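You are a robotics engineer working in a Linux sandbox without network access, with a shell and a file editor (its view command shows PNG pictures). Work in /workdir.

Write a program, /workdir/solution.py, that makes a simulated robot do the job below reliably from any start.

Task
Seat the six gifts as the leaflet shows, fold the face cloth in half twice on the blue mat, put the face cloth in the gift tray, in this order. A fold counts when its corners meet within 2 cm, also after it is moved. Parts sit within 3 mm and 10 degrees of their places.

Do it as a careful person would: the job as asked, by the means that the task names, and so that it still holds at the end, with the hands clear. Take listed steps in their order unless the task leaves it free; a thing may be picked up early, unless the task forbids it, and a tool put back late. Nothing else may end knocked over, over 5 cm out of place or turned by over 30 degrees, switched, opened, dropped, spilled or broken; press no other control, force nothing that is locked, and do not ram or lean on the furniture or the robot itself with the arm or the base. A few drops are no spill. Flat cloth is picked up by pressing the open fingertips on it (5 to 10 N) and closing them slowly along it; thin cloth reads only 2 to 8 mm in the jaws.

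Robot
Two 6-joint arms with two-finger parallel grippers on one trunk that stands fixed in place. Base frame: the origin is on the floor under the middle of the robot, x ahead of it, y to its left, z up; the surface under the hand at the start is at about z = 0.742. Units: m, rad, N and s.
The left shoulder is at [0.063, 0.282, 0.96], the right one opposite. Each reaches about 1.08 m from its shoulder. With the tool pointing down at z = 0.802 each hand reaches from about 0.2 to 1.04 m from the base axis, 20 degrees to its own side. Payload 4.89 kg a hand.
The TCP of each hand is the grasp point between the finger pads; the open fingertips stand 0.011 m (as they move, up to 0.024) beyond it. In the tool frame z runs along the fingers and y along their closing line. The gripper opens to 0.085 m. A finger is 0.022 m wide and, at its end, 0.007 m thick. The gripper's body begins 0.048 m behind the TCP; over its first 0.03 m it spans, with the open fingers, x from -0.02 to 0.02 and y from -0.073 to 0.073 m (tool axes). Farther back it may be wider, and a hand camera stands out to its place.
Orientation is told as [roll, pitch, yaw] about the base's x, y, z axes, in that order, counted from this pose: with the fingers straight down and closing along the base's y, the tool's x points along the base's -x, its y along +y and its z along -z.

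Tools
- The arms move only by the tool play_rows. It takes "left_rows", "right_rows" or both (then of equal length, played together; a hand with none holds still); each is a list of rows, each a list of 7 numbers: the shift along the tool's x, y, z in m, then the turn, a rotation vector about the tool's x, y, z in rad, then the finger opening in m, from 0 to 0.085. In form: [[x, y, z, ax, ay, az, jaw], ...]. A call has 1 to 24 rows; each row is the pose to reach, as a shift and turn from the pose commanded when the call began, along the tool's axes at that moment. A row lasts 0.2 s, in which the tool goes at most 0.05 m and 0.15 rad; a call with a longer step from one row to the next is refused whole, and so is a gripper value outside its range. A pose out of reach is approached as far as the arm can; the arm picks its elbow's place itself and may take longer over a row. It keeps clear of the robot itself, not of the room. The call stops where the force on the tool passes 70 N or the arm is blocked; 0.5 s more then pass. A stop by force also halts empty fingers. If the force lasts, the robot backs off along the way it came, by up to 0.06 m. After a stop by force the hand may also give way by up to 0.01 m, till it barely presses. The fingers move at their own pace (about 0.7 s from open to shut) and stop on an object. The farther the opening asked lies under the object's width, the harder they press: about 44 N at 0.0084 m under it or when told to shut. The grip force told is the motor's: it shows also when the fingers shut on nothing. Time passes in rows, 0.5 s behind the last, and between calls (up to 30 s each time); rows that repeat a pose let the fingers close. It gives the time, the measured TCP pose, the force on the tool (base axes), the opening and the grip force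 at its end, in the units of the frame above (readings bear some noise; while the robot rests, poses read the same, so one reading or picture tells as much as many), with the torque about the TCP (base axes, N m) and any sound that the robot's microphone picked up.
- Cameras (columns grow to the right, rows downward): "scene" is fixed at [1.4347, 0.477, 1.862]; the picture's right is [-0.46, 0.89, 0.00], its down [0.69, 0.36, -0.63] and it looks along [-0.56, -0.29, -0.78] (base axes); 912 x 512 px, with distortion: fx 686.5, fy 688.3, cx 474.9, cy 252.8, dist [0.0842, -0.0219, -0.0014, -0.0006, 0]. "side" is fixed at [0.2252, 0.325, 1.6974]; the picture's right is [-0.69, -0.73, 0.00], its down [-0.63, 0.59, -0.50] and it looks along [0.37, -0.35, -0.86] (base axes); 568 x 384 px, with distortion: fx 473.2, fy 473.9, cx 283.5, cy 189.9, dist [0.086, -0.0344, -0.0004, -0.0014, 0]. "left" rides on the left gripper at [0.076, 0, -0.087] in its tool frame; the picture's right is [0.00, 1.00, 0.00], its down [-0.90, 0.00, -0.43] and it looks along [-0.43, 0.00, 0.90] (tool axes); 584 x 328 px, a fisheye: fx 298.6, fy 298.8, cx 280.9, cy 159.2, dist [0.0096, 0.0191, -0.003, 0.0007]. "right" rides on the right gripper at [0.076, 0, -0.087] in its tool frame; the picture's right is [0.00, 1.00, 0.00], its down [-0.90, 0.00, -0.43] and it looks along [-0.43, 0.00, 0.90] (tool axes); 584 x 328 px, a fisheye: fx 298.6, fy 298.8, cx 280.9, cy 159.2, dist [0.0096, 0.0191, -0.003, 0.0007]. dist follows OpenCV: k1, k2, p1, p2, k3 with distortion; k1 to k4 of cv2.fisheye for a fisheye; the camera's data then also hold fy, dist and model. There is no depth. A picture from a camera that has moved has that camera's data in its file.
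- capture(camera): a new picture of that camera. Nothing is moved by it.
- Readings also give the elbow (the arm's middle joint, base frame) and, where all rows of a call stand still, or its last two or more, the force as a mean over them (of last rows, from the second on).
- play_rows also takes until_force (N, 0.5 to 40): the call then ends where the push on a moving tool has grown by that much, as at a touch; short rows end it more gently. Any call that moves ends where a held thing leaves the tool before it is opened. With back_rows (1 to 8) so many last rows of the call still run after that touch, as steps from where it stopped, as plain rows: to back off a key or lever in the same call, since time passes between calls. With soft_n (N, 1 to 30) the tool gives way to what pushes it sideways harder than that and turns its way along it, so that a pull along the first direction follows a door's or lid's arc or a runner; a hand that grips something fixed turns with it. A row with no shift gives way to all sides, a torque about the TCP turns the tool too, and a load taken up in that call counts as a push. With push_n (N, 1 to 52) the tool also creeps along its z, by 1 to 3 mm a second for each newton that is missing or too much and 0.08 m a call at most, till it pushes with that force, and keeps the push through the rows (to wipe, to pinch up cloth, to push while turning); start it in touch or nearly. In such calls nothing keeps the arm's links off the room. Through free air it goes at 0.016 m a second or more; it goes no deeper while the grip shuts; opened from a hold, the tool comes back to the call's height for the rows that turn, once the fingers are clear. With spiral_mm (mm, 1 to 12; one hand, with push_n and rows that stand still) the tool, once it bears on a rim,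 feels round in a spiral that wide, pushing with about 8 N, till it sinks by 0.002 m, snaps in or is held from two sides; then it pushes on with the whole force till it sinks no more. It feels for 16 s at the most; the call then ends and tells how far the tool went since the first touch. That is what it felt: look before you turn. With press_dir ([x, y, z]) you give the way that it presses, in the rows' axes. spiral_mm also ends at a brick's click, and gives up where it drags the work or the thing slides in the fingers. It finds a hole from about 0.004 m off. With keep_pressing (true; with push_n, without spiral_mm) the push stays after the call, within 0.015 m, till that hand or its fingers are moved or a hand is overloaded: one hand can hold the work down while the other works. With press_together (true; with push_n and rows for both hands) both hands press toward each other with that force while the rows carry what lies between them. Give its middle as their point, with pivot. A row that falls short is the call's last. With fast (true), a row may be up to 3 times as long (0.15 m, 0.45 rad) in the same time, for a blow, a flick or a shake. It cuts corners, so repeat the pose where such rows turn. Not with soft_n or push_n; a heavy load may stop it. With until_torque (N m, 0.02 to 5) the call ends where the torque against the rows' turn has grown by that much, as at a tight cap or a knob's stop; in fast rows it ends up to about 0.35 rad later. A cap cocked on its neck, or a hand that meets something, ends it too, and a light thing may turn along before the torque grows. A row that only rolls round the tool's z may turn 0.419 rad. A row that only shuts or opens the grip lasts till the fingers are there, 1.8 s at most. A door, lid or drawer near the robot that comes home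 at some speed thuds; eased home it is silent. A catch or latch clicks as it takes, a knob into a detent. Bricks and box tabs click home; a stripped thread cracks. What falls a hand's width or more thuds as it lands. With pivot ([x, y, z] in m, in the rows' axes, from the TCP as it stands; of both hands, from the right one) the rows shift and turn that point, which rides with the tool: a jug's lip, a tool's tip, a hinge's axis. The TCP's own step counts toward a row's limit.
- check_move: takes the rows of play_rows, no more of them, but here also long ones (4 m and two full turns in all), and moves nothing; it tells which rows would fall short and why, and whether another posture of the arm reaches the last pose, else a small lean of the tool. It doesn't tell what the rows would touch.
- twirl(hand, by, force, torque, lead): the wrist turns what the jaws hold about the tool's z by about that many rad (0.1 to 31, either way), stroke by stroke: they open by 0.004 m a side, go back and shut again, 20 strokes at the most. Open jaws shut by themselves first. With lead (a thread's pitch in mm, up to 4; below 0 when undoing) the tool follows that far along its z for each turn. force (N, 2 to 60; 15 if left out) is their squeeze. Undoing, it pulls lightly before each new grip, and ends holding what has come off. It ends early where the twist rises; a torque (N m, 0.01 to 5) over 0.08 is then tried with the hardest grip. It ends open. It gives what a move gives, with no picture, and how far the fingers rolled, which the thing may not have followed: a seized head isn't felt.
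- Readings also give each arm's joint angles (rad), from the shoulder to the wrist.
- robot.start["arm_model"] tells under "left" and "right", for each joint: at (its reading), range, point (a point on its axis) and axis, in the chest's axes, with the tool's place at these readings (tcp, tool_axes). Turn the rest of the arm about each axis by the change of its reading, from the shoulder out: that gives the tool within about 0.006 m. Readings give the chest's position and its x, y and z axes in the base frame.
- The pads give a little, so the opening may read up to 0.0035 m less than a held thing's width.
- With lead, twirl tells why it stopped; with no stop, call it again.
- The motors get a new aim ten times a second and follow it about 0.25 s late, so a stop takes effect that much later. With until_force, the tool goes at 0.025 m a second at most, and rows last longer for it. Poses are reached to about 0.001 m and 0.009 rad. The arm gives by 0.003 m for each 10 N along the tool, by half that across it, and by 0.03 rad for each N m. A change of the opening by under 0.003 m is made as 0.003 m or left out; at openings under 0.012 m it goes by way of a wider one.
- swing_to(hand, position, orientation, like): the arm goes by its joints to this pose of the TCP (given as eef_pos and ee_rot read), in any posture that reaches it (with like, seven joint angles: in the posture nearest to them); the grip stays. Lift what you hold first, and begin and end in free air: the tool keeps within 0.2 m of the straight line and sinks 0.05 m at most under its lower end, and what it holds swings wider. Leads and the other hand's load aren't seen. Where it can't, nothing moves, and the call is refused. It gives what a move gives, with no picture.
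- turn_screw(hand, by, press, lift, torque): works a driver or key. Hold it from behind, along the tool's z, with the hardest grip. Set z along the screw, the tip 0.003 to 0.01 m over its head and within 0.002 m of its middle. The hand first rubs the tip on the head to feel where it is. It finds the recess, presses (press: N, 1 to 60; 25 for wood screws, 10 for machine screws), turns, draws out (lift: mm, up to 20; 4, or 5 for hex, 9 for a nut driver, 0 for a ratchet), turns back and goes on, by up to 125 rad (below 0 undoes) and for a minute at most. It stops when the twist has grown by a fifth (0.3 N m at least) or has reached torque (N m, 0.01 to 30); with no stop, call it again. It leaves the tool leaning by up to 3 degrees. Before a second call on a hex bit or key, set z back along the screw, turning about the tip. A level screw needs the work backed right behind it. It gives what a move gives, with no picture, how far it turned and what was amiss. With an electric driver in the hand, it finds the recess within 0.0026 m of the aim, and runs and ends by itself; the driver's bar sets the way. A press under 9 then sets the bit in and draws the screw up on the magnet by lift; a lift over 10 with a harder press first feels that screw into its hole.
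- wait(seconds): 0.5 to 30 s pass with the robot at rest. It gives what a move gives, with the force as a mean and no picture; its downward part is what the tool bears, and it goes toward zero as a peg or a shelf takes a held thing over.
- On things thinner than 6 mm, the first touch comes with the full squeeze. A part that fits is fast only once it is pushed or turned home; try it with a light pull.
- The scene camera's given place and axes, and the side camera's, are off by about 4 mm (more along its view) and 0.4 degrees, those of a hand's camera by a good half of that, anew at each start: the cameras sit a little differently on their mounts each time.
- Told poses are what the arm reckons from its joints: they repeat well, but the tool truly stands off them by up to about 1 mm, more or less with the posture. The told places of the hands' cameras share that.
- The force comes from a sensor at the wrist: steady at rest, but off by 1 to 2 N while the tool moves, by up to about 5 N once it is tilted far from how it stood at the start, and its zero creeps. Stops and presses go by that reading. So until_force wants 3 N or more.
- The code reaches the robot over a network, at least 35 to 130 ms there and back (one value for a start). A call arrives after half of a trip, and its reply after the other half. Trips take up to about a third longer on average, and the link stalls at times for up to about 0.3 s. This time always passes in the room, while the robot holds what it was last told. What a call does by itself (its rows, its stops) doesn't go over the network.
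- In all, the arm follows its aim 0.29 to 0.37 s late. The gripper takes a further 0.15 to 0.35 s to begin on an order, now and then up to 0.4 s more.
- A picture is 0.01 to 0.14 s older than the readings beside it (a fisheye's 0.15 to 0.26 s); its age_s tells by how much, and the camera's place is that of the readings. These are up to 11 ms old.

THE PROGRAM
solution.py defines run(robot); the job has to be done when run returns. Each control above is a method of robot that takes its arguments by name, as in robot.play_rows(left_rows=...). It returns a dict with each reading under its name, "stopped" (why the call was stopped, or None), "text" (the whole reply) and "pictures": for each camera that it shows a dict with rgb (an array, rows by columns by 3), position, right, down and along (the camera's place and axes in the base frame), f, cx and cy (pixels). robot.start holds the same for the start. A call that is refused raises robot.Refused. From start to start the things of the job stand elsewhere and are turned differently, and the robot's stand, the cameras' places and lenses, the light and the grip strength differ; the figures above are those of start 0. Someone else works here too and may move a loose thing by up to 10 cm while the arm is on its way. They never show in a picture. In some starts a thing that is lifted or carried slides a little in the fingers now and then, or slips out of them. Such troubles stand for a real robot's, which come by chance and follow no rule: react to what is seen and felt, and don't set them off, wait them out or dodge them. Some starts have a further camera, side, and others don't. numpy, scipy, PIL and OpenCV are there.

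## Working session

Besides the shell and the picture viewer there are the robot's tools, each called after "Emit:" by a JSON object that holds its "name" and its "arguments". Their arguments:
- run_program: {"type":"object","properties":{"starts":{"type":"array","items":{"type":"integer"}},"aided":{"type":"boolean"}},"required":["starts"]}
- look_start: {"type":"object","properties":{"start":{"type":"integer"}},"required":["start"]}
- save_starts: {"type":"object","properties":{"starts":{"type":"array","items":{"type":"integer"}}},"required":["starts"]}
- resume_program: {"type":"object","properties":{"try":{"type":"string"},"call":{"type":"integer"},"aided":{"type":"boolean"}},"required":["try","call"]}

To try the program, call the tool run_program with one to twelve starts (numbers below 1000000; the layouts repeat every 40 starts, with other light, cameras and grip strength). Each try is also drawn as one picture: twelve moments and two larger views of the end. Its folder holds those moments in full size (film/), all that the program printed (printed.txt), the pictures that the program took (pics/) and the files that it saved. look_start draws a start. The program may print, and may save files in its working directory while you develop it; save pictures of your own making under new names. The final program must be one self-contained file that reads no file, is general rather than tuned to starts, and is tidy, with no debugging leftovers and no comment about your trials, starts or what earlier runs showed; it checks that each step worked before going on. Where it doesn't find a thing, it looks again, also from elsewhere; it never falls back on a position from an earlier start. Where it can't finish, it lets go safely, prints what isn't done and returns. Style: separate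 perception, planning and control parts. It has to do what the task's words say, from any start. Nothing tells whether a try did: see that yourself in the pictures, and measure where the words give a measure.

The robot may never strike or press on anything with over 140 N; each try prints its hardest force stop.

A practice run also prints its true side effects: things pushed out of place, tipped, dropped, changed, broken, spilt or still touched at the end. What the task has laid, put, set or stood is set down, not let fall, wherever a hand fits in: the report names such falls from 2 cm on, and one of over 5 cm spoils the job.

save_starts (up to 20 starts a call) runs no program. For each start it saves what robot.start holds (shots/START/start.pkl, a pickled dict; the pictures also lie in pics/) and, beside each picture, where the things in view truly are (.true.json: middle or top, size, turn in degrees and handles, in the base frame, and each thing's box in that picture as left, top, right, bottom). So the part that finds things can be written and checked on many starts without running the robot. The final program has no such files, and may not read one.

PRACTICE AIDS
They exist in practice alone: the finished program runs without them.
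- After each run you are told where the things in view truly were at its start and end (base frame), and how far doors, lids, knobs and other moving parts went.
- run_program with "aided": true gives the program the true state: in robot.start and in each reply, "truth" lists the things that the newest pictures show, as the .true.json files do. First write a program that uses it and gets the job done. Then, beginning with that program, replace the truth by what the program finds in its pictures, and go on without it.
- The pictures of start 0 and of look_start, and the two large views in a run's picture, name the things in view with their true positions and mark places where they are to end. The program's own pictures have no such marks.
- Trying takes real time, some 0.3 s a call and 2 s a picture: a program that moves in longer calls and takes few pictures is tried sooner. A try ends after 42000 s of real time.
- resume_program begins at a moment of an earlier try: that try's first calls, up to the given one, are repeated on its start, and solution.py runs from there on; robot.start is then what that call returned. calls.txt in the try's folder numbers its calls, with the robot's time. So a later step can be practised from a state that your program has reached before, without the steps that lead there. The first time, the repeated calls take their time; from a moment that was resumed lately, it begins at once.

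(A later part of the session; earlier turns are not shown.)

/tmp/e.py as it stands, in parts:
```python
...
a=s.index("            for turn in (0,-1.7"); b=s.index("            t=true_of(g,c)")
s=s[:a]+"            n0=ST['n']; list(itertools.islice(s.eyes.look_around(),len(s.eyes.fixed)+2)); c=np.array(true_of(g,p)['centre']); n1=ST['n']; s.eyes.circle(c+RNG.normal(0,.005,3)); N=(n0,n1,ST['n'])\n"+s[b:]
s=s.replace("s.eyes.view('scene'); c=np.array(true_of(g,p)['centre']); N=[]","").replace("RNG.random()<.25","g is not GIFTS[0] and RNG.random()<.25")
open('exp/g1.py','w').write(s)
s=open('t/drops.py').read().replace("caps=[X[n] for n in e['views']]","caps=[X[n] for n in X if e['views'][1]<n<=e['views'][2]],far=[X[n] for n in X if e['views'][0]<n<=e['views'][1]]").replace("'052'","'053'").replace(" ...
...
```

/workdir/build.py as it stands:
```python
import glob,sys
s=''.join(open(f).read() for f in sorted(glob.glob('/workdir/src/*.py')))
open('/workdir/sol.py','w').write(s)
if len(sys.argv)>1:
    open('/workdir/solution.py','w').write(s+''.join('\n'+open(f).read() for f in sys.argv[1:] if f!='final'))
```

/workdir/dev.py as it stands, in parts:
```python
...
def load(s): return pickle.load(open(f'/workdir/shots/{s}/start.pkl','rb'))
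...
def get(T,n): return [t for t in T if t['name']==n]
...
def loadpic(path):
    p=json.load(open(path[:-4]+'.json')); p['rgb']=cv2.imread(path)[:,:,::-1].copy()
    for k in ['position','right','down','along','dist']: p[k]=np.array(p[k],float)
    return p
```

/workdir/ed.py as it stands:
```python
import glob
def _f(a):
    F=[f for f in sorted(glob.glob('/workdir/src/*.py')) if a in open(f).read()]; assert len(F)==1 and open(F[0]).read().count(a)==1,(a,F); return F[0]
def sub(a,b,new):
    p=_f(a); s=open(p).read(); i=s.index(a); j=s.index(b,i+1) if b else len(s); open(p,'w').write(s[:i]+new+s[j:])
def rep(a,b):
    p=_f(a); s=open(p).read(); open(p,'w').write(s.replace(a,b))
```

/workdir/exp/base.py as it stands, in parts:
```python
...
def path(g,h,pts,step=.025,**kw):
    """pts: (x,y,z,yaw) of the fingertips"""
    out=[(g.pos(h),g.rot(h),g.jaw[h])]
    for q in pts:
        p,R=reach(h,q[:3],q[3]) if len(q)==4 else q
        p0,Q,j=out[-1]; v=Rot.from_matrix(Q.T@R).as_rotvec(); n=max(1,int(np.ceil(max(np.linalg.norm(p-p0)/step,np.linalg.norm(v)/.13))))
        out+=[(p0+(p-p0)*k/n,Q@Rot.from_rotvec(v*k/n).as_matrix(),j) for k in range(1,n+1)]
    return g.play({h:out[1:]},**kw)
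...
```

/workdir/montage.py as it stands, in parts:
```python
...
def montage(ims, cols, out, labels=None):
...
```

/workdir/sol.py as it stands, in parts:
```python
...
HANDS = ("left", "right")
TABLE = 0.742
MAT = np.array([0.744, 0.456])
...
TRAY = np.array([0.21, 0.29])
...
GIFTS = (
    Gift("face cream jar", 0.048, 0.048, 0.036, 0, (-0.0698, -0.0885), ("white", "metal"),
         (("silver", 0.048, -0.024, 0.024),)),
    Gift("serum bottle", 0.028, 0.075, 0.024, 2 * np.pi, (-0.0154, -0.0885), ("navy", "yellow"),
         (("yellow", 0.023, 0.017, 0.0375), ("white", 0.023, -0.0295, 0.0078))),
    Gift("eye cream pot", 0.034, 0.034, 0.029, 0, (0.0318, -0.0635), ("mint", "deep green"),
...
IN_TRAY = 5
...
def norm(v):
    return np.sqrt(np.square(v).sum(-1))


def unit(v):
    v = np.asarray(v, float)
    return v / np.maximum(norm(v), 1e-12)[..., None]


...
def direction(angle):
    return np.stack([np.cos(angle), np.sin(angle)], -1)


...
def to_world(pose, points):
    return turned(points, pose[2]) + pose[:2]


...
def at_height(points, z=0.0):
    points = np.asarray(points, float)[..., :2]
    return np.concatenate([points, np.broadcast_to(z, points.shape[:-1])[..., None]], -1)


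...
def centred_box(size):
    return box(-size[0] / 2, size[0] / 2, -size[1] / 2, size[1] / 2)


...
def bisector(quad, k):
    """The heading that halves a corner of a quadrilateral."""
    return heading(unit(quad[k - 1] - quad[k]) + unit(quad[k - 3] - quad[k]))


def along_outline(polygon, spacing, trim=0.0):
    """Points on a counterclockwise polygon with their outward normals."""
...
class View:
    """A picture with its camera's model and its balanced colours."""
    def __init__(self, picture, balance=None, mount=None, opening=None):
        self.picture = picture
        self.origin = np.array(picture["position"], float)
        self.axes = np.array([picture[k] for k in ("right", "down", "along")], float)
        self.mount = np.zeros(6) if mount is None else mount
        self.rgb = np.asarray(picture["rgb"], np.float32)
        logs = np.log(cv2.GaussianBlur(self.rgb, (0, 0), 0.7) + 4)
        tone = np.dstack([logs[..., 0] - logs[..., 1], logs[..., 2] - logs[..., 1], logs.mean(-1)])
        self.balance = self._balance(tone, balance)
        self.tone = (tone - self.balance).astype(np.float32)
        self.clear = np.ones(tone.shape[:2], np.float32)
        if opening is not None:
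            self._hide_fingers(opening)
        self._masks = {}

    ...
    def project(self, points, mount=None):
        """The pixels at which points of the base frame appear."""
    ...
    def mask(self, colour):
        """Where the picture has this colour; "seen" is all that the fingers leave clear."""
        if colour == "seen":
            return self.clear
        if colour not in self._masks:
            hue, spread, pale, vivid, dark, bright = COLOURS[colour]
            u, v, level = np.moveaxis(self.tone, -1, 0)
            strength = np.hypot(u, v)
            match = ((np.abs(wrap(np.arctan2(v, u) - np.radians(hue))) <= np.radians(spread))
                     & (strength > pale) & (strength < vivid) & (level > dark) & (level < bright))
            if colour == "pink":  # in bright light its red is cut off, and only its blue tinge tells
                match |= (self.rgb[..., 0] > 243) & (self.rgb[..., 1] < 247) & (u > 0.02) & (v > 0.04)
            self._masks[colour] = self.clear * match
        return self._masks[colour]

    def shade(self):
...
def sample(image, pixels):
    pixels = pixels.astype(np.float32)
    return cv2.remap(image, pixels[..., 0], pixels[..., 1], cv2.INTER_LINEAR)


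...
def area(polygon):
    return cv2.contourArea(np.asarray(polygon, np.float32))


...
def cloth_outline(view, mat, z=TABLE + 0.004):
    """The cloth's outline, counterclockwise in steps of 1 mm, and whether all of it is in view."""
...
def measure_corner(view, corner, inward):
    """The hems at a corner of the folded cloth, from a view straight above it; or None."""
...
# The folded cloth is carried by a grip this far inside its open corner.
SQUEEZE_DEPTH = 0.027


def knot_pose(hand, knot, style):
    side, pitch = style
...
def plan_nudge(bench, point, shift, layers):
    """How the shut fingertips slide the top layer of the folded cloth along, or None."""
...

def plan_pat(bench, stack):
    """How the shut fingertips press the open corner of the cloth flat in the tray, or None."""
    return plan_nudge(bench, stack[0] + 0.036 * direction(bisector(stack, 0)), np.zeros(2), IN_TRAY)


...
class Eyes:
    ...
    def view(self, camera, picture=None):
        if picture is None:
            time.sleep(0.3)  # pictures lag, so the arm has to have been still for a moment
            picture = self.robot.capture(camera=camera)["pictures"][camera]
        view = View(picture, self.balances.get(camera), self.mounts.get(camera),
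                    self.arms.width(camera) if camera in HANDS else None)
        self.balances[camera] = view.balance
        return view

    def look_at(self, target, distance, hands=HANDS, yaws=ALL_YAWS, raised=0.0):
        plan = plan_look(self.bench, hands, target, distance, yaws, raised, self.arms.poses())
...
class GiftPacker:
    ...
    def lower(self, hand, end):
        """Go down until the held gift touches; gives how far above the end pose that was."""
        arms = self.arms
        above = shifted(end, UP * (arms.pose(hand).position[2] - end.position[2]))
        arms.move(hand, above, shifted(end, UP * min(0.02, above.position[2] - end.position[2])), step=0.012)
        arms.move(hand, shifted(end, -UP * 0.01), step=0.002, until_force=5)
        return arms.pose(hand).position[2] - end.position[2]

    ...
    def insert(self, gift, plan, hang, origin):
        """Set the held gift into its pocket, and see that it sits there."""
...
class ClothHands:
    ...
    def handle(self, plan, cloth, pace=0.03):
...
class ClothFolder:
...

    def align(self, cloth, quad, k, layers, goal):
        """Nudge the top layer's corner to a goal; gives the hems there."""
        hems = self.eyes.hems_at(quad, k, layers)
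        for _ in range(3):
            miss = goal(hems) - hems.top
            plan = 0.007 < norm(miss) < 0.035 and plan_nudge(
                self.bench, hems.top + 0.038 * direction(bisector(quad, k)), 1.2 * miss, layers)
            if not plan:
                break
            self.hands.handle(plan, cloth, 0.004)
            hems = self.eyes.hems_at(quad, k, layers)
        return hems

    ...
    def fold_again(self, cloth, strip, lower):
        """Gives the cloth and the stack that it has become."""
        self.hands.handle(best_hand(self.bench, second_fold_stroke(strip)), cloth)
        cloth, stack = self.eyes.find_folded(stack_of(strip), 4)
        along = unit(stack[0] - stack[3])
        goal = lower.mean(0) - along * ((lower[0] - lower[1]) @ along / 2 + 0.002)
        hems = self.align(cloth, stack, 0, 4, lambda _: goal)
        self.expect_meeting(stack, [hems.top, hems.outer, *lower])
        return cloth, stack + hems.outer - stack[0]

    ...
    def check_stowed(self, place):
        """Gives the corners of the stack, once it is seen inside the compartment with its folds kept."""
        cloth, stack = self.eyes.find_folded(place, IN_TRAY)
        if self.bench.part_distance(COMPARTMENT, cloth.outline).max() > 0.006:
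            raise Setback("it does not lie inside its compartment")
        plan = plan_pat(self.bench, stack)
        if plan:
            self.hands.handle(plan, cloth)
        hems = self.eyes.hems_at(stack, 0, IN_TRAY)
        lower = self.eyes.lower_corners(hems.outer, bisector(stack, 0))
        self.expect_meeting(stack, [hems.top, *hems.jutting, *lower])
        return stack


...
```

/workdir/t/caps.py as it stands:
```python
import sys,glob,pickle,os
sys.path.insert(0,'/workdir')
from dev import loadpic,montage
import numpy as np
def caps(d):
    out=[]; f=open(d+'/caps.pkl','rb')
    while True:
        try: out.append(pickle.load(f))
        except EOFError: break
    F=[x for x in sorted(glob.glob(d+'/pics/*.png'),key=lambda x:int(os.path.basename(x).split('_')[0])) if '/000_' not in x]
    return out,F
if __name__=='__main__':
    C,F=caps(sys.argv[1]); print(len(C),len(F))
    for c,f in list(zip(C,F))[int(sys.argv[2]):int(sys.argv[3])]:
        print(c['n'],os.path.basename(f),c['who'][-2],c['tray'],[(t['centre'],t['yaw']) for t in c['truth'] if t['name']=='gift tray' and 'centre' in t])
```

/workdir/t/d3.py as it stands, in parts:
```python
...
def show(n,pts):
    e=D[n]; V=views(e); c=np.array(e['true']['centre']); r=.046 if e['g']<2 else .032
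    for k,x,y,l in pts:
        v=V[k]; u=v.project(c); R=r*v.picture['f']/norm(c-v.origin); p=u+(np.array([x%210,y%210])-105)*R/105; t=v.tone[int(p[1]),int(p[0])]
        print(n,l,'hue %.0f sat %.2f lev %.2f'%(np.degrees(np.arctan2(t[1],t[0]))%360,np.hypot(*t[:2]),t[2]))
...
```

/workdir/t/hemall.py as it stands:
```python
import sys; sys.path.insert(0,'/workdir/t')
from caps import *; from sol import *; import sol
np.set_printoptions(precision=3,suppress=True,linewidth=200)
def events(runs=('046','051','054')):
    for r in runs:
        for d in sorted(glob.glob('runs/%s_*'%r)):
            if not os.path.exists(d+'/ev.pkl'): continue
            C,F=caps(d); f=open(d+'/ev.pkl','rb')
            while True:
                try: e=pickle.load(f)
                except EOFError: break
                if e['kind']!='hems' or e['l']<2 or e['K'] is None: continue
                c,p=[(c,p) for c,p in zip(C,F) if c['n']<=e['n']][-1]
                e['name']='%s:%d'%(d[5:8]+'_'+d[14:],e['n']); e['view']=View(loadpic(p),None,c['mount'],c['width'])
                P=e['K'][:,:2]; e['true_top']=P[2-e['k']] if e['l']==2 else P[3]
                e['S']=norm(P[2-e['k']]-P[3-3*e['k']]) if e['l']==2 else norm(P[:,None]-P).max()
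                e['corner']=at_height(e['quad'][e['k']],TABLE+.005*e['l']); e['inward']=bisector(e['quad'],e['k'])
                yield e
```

View /workdir/v/m0.png

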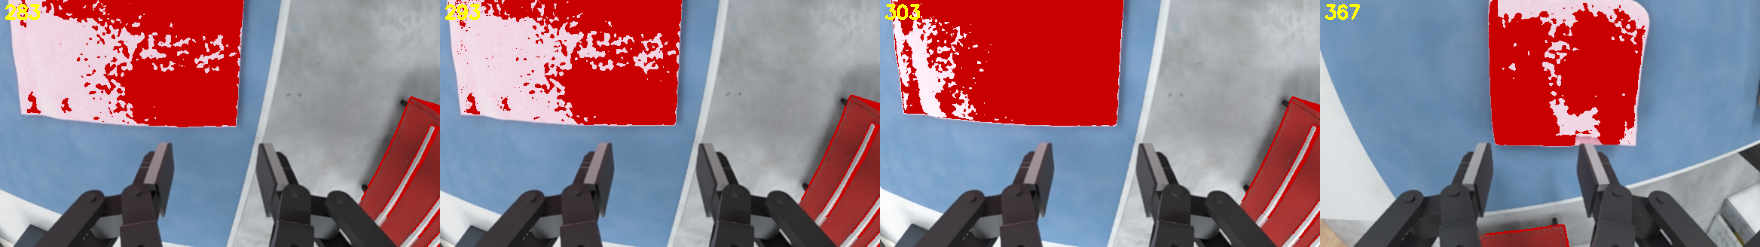

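```bash
cd /workdir && nproc && cat > t/pk2.py <<'E'
import sys; sys.path.insert(0,'/workdir/t')
from caps import *; from sol import *; from multiprocessing import Pool
def one(d):
    try: C,F=caps(d)
    except Exception: return []
    if len(C)!=len(F): return []
    out=[]
    for c,p in zip(C,F):
        T=[t for t in c.get('truth') or [] if t['name']=='face cloth']
        if not T or c['cam'] not in HANDS or T[0].get('lies_open',0)<.93 or c.get('width') is None: continue
        K=np.array(T[0]['own_corners']); a,b=np.meshgrid(*[np.linspace(.12,.88,40)]*2); a,b=a[...,None],b[...,None]
        v=View(loadpic(p),None,c.get('mount'),c['width']); px=v.project((K[0]*(1-a)+K[1]*a)*(1-b)+(K[3]*(1-a)+K[2]*a)*b)
        t=sample(v.tone,px); ok=(sample(v.clear,px)>.99)&(t[...,2]>.1)
        if ok.sum()<200: continue
        out.append((float(sample(v.mask('pink'),px)[ok].mean()),float(np.percentile(t[ok][:,0],3)),float(np.percentile(sample(v.rgb,px)[ok][:,0],90)),p,c['width']))
    return sorted(out)
if __name__=='__main__':
    D=sorted(glob.glob('runs/0[345]*_*'))
    with Pool(6) as P: R=[r for r in P.map(one,D) if r]
    R.sort(key=lambda r:min(x[1] for x in r)); print(len(R),'starts')
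    for r in R[:16]: x=min(r,key=lambda x:x[1]); print(len(r),'cover %.2f'%r[0][0],'u %.2f red %.0f'%x[1:3],x[3])
    pickle.dump(R,open('v/pk.pkl','wb'))
E
python t/pk2.py
```

```text
2
59 starts
19 cover 0.74 u -0.02 red 255 runs/038_start160/pics/236_left.png
7 cover 0.03 u 0.01 red 255 runs/057_start401/pics/250_left.png
14 cover 1.00 u 0.03 red 255 runs/058_start419/pics/421_left.png
16 cover 1.00 u 0.04 red 255 runs/058_start414/pics/461_left.png
22 cover 0.52 u 0.04 red 255 runs/059_start422/pics/262_left.png
15 cover 0.98 u 0.06 red 255 runs/058_start415/pics/737_left.png
4 cover 0.99 u 0.06 red 255 runs/059_start425/pics/220_right.png
22 cover 0.41 u 0.08 red 255 runs/059_start458/pics/346_left.png
12 cover 0.63 u 0.11 red 248 runs/046_start205/pics/555_right.png
4 cover 1.00 u 0.13 red 255 runs/057_start407/pics/220_left.png
12 cover 1.00 u 0.13 red 255 runs/054_start332/pics/610_left.png
5 cover 0.84 u 0.13 red 238 runs/038_start166/pics/758_left.png
8 cover 0.88 u 0.13 red 255 runs/046_start213/pics/501_right.png
8 cover 0.92 u 0.14 red 254 runs/057_start409/pics/203_left.png
6 cover 1.00 u 0.15 red 255 runs/057_start406/pics/220_left.png
4 cover 0.94 u 0.15 red 203 runs/057_start408/pics/253_left.png
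```

```bash
cd /workdir && cat > t/pk.py <<'E'
import sys; sys.path.insert(0,'/workdir/t')
from caps import *; from sol import *
np.set_printoptions(precision=2,suppress=True)
R=pickle.load(open('v/pk.pkl','rb')); ims=[];names=[]
for r in R[:9]+R[11:13]+R[15:16]:
  for x in {r[0],min(r,key=lambda x:x[1])}:
    v=View(loadpic(x[3]),None,None,x[4]); m=v.mask('pink')>.5
    im=np.uint8(v.rgb[...,::-1]).copy(); im[m^ndimage.binary_erosion(m,iterations=2)]=(0,0,200); ims.append(cv2.resize(im,(350,197),interpolation=cv2.INTER_AREA)); names.append(x[3][14:17]+':'+x[3][23:26])
montage(ims,5,'v/m0.png',names)
E
python t/pk.py
```

```text
(no output)
```

View /workdir/v/m0.png

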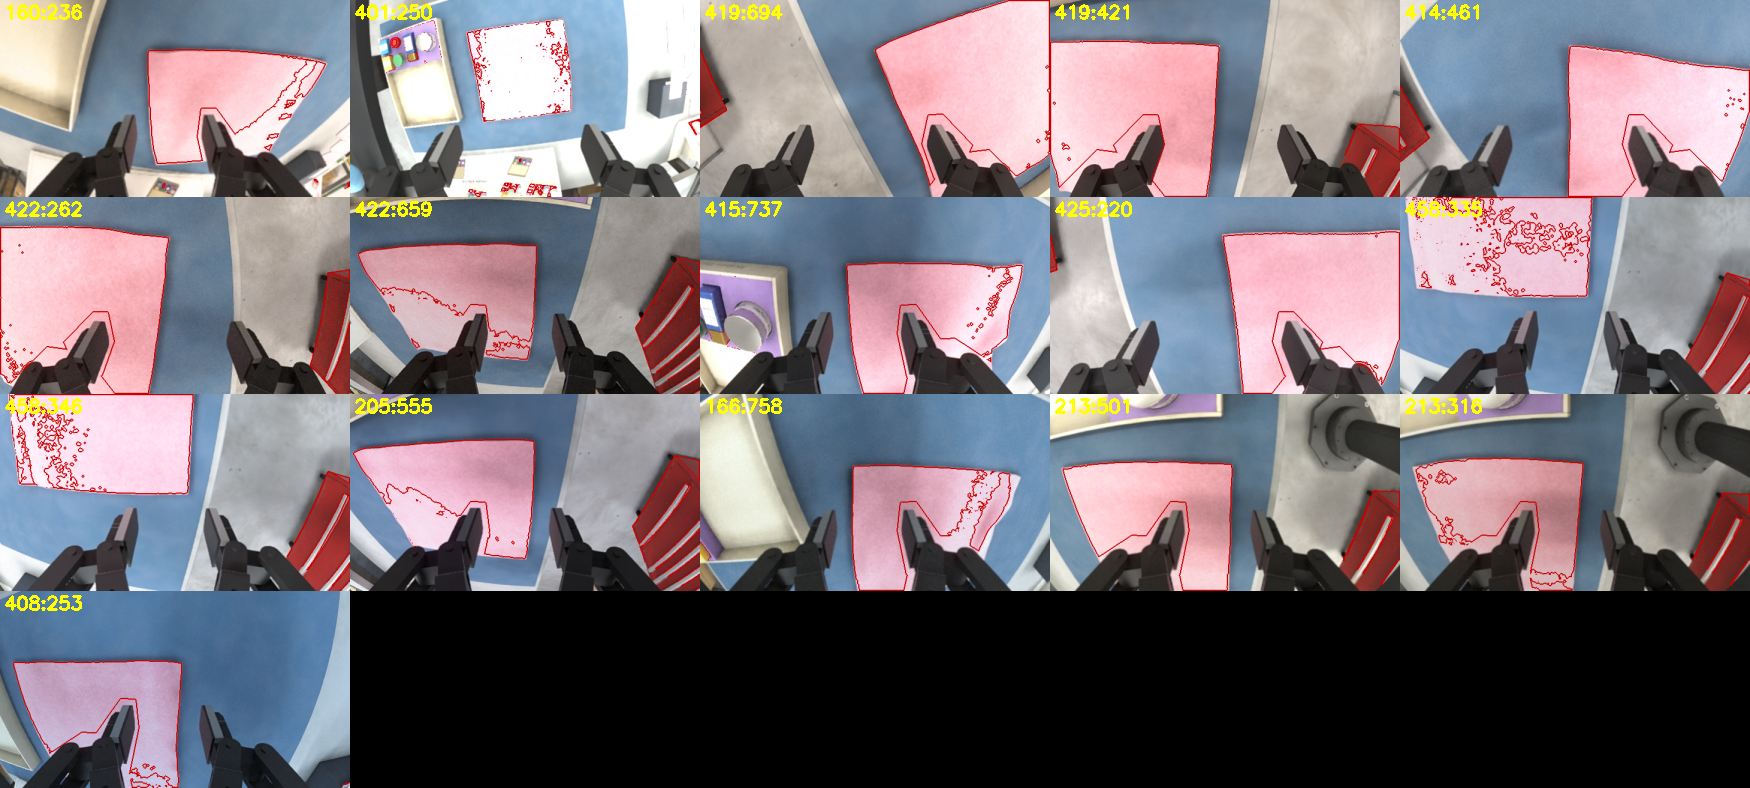

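```bash
cd /workdir && cp sol.py sol_old.py && python - <<'E'
from ed import *
rep('''            if colour == "pink":  # in bright light its red is cut off, and only its blue tinge tells
                match |= (self.rgb[..., 0] > 243) & (self.rgb[..., 1] < 247) & (u > 0.02) & (v > 0.04)
            self._masks[colour] = self.clear * match
        return self._masks[colour]
''','''            self._masks[colour] = self.clear * (match | self._bleached() if colour == "pink" else match)
        return self._masks[colour]

    def _bleached(self):
        """Where glare has paled the cloth: it still has a tinge, or it lies where only the mat could be."""
        (u, v, level), (red, green, _) = np.moveaxis(self.tone, -1, 0), np.moveaxis(self.rgb, -1, 0)
        pale = (level > 0.2) & (u > np.maximum(ndimage.maximum_filter(u, 7) - 0.17, -0.08))
        tinged = pale & (u > 0.1) & (v > 0.02) & (v < 0.8 * u) | (red > 243) & (u > 0.02) & (v > 0.04)
        return tinged & (green < 247) | pale & (self.bare_mat > 0)

    def mark_bare_mat(self, mat, tray):
        """Note the part of the picture in which nothing but the mat and the cloth can show."""
        edge = at_height(to_world(mat, along_outline(centred_box(MAT - 0.05), 0.02)[0]), TABLE)
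        walls = to_world(tray, along_outline(centred_box(TRAY + 0.03), 0.01)[0])
        hidden = self.project(np.vstack([at_height(walls, z) for z in (TABLE, TABLE + 0.06)]))
        cv2.fillPoly(self.bare_mat, [np.int32(self.project(edge))], 1)
        cv2.fillConvexPoly(self.bare_mat, cv2.convexHull(np.int32(hidden)), 0)
''')
rep('''        if opening is not None:
            self._hide''','''        self.bare_mat = np.zeros(tone.shape[:2], np.uint8)
        if opening is not None:
            self._hide''')
rep('''        self.balances[camera] = view.balance
''','''        self.balances[camera] = view.balance
        if len(self.bench.seated) == len(GIFTS):
            view.mark_bare_mat(self.bench.mat, self.bench.tray)
''')
E
python build.py; cat > t/pk3.py <<'E'
import sys; sys.path.insert(0,'/workdir/t')
from caps import *; from sol import *; import sol_old; from multiprocessing import Pool
def views(c,p):
    P=loadpic(p); v=View(P,None,c.get('mount'),c['width']); v.mark_bare_mat(c['mat'],c['tray']); return v,sol_old.View(P,None,c.get('mount'),c['width'])
def one(d):
    try: C,F=caps(d)
    except Exception: return []
    out=[]
    for c,p in zip(C,F) if len(C)==len(F) else ():
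        if 'find_cloth' not in c.get('who',()) or c['cam'] not in HANDS: continue
        v,o=views(c,p); a,b=(cloth_outline(x,c['mat'])[0] for x in (v,o))
        if a is None or b is None:
            if a is not b: out.append((1,0,p,c))
            continue
        D=norm(a[::2,None]-b[::2]); out.append((max(D.min(0).max(),D.min(1).max()),(area(a)-area(b))/len(a)*1e6,p,c))
    return out
if __name__=='__main__':
    with Pool(2) as P: R=sum(P.map(one,sorted(glob.glob('runs/0[45]*_*'))),[])
    R.sort(key=lambda r:-r[0]); print(len(R),np.percentile([r[0]*1e3 for r in R],(50,90,97,99)),np.percentile([r[1] for r in R],(50,90,97,99))); pickle.dump(R,open('v/pk3.pkl','wb'))
    ims=[];names=[]
    for h,_,p,c in R[:20]:
        v,o=views(c,p); im=np.uint8(v.rgb[...,::-1]).copy()
        for x,col in ((o,(0,0,255)),(v,(0,160,0))):
            a=cloth_outline(x,c['mat'])[0]
            if a is not None: cv2.polylines(im,[np.int32(v.project(at_height(a,TABLE+.004)))],True,col,2)
        ims.append(cv2.resize(im,(350,197),interpolation=cv2.INTER_AREA)); names.append(p[14:17]+':'+p[23:26]+' %.0f'%(h*1e3))
    montage(ims,5,'v/m0.png',names)
E
time python t/pk3.py
```

```text
991 [1.0778 2.4077 3.8548 6.7288] [0.0199 0.3738 0.796  1.083 ]
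real	1m44.921s
user	2m55.064s
sys	0m16.585s
```

View /workdir/v/m0.png

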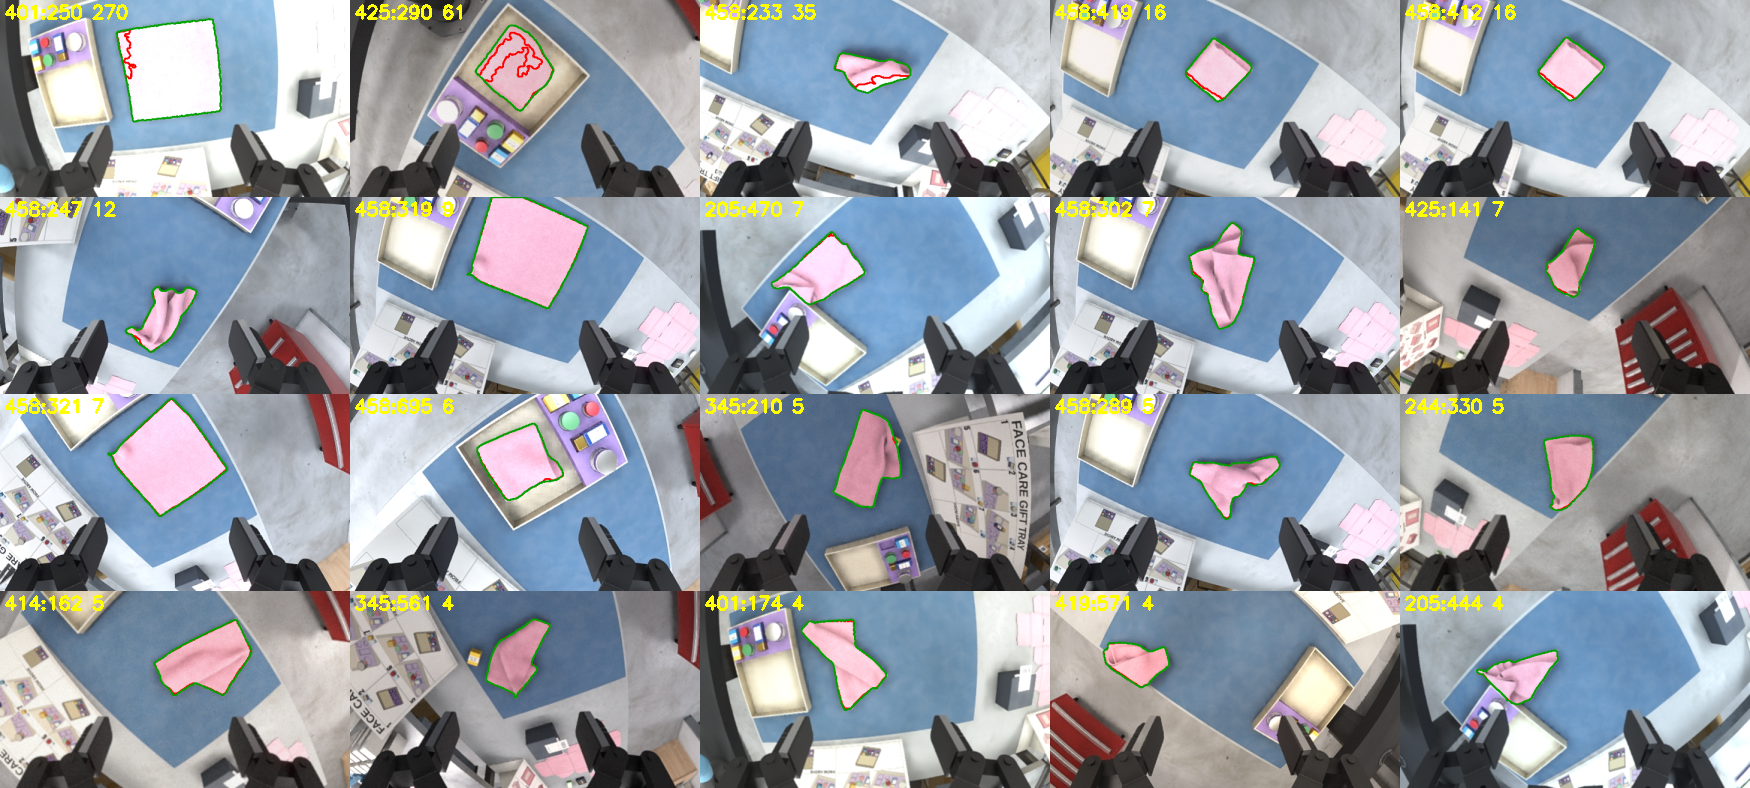

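```bash
cd /workdir && sed -i "s/e\['view'\]=View(loadpic(p),None,c\['mount'\],c\['width'\])/e['view']=View(loadpic(p),None,c['mount'],c['width']); e['view'].mark_bare_mat(c['mat'],c['tray']); e['c']=c; e['p']=p/" t/hemall.py && cat > t/pk4.py <<'E'
import sys; sys.path.insert(0,'/workdir/t')
from hemall import *; import sol_old
E=[]
for e in events(('057','058','059')):
    c=e['c']; o=sol_old.View(loadpic(e['p']),None,c['mount'],c['width'])
    a,b=measure_corner(e['view'],e['corner'],e['inward']),sol_old.measure_corner(o,e['corner'],e['inward'])
    r=[norm(h.top-e['true_top'])*1e3 if h else np.nan for h in (a,b)]; E.append(r)
    if not abs(r[0]-r[1])<1.5 or r[0]>4 or norm(a.outer-b.outer)>.002 or len(a.jutting)!=len(b.jutting) and e['l']==5: print(e['name'],e['l'],np.round(r,1),a and b and (norm(a.outer-b.outer)*1e3).round(1))
print(len(E),np.nanmean(E,0))
E
python t/pk4.py; python - <<'E'
from ed import *
rep('''def plan_pat(bench, stack):
    """How the shut fingertips press the open corner of the cloth flat in the tray, or None."""
    return plan_nudge(bench, stack[0] + 0.036 * direction(bisector(stack, 0)), np.zeros(2), IN_TRAY)''','''def plan_pat(bench, stack, layers):
    """How the shut fingertips press the open corner of the folded cloth flat, or None."""
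    return plan_nudge(bench, stack[0] + 0.036 * direction(bisector(stack, 0)), np.zeros(2), layers)''')
rep('''        plan = plan_pat(self.bench, stack)
        if plan:
            self.hands.handle(plan, cloth)
''','''        self.pat(cloth, stack, IN_TRAY)
''')
rep('''    def align(self, cloth''','''    def pat(self, cloth, stack, layers):
        plan = plan_pat(self.bench, stack, layers)
        if plan:
            self.hands.handle(plan, cloth)

    def align(self, cloth''')
rep('''        along = unit(stack[0] - stack[3])
        goal = lower.mean(0) - along * ((lower[0] - lower[1]) @ along / 2 + 0.002)
''','''        self.pat(cloth, stack, 4)
        along, across = unit(stack[0] - stack[[3, 1]])
        goal = lower.mean(0) - along * ((lower[0] - lower[1]) @ along / 2 + 0.001) - CARRY_CREEP * across
''')
rep('''SQUEEZE_DEPTH = 0.027
''','''SQUEEZE_DEPTH = 0.027
# That grip shifts the top layer away from the first crease, so it is laid this much short.
CARRY_CREEP = 0.003
''')
E
python build.py exp/dbg.py; awk 'length>120' sol.py
```

```text
057_400:260 4 [4.1 4.1] 0.0
057_406:264 5 [4.7 4.7] 0.0
057_407:213 4 [4.2 4.2] 0.0
057_407:241 5 [12.9 12.9] 0.0
057_412:416 2 [1.7 1.7] 2.0
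057_412:640 2 [1. 1.] 2.8
058_414:436 2 [1.9 0.4] 0.8
058_417:250 2 [6.7 6.7] 0.0
058_419:259 2 [4.2 4.2] 0.0
058_419:269 2 [4.3 4.3] 0.4
058_420:187 2 [6. 6.] 0.0
058_420:207 2 [4.6 4.6] 0.0
058_420:234 4 [5.8 5.8] 0.0
058_421:422 2 [4.9 4.9] 0.0
059_424:423 4 [5.1 5.1] 0.0
059_425:215 2 [2.  1.7] 3.8
059_458:462 2 [4.2 4.2] 0.0
059_458:605 2 [4.3 4.3] 0.0
239 [1.79  1.788]
```

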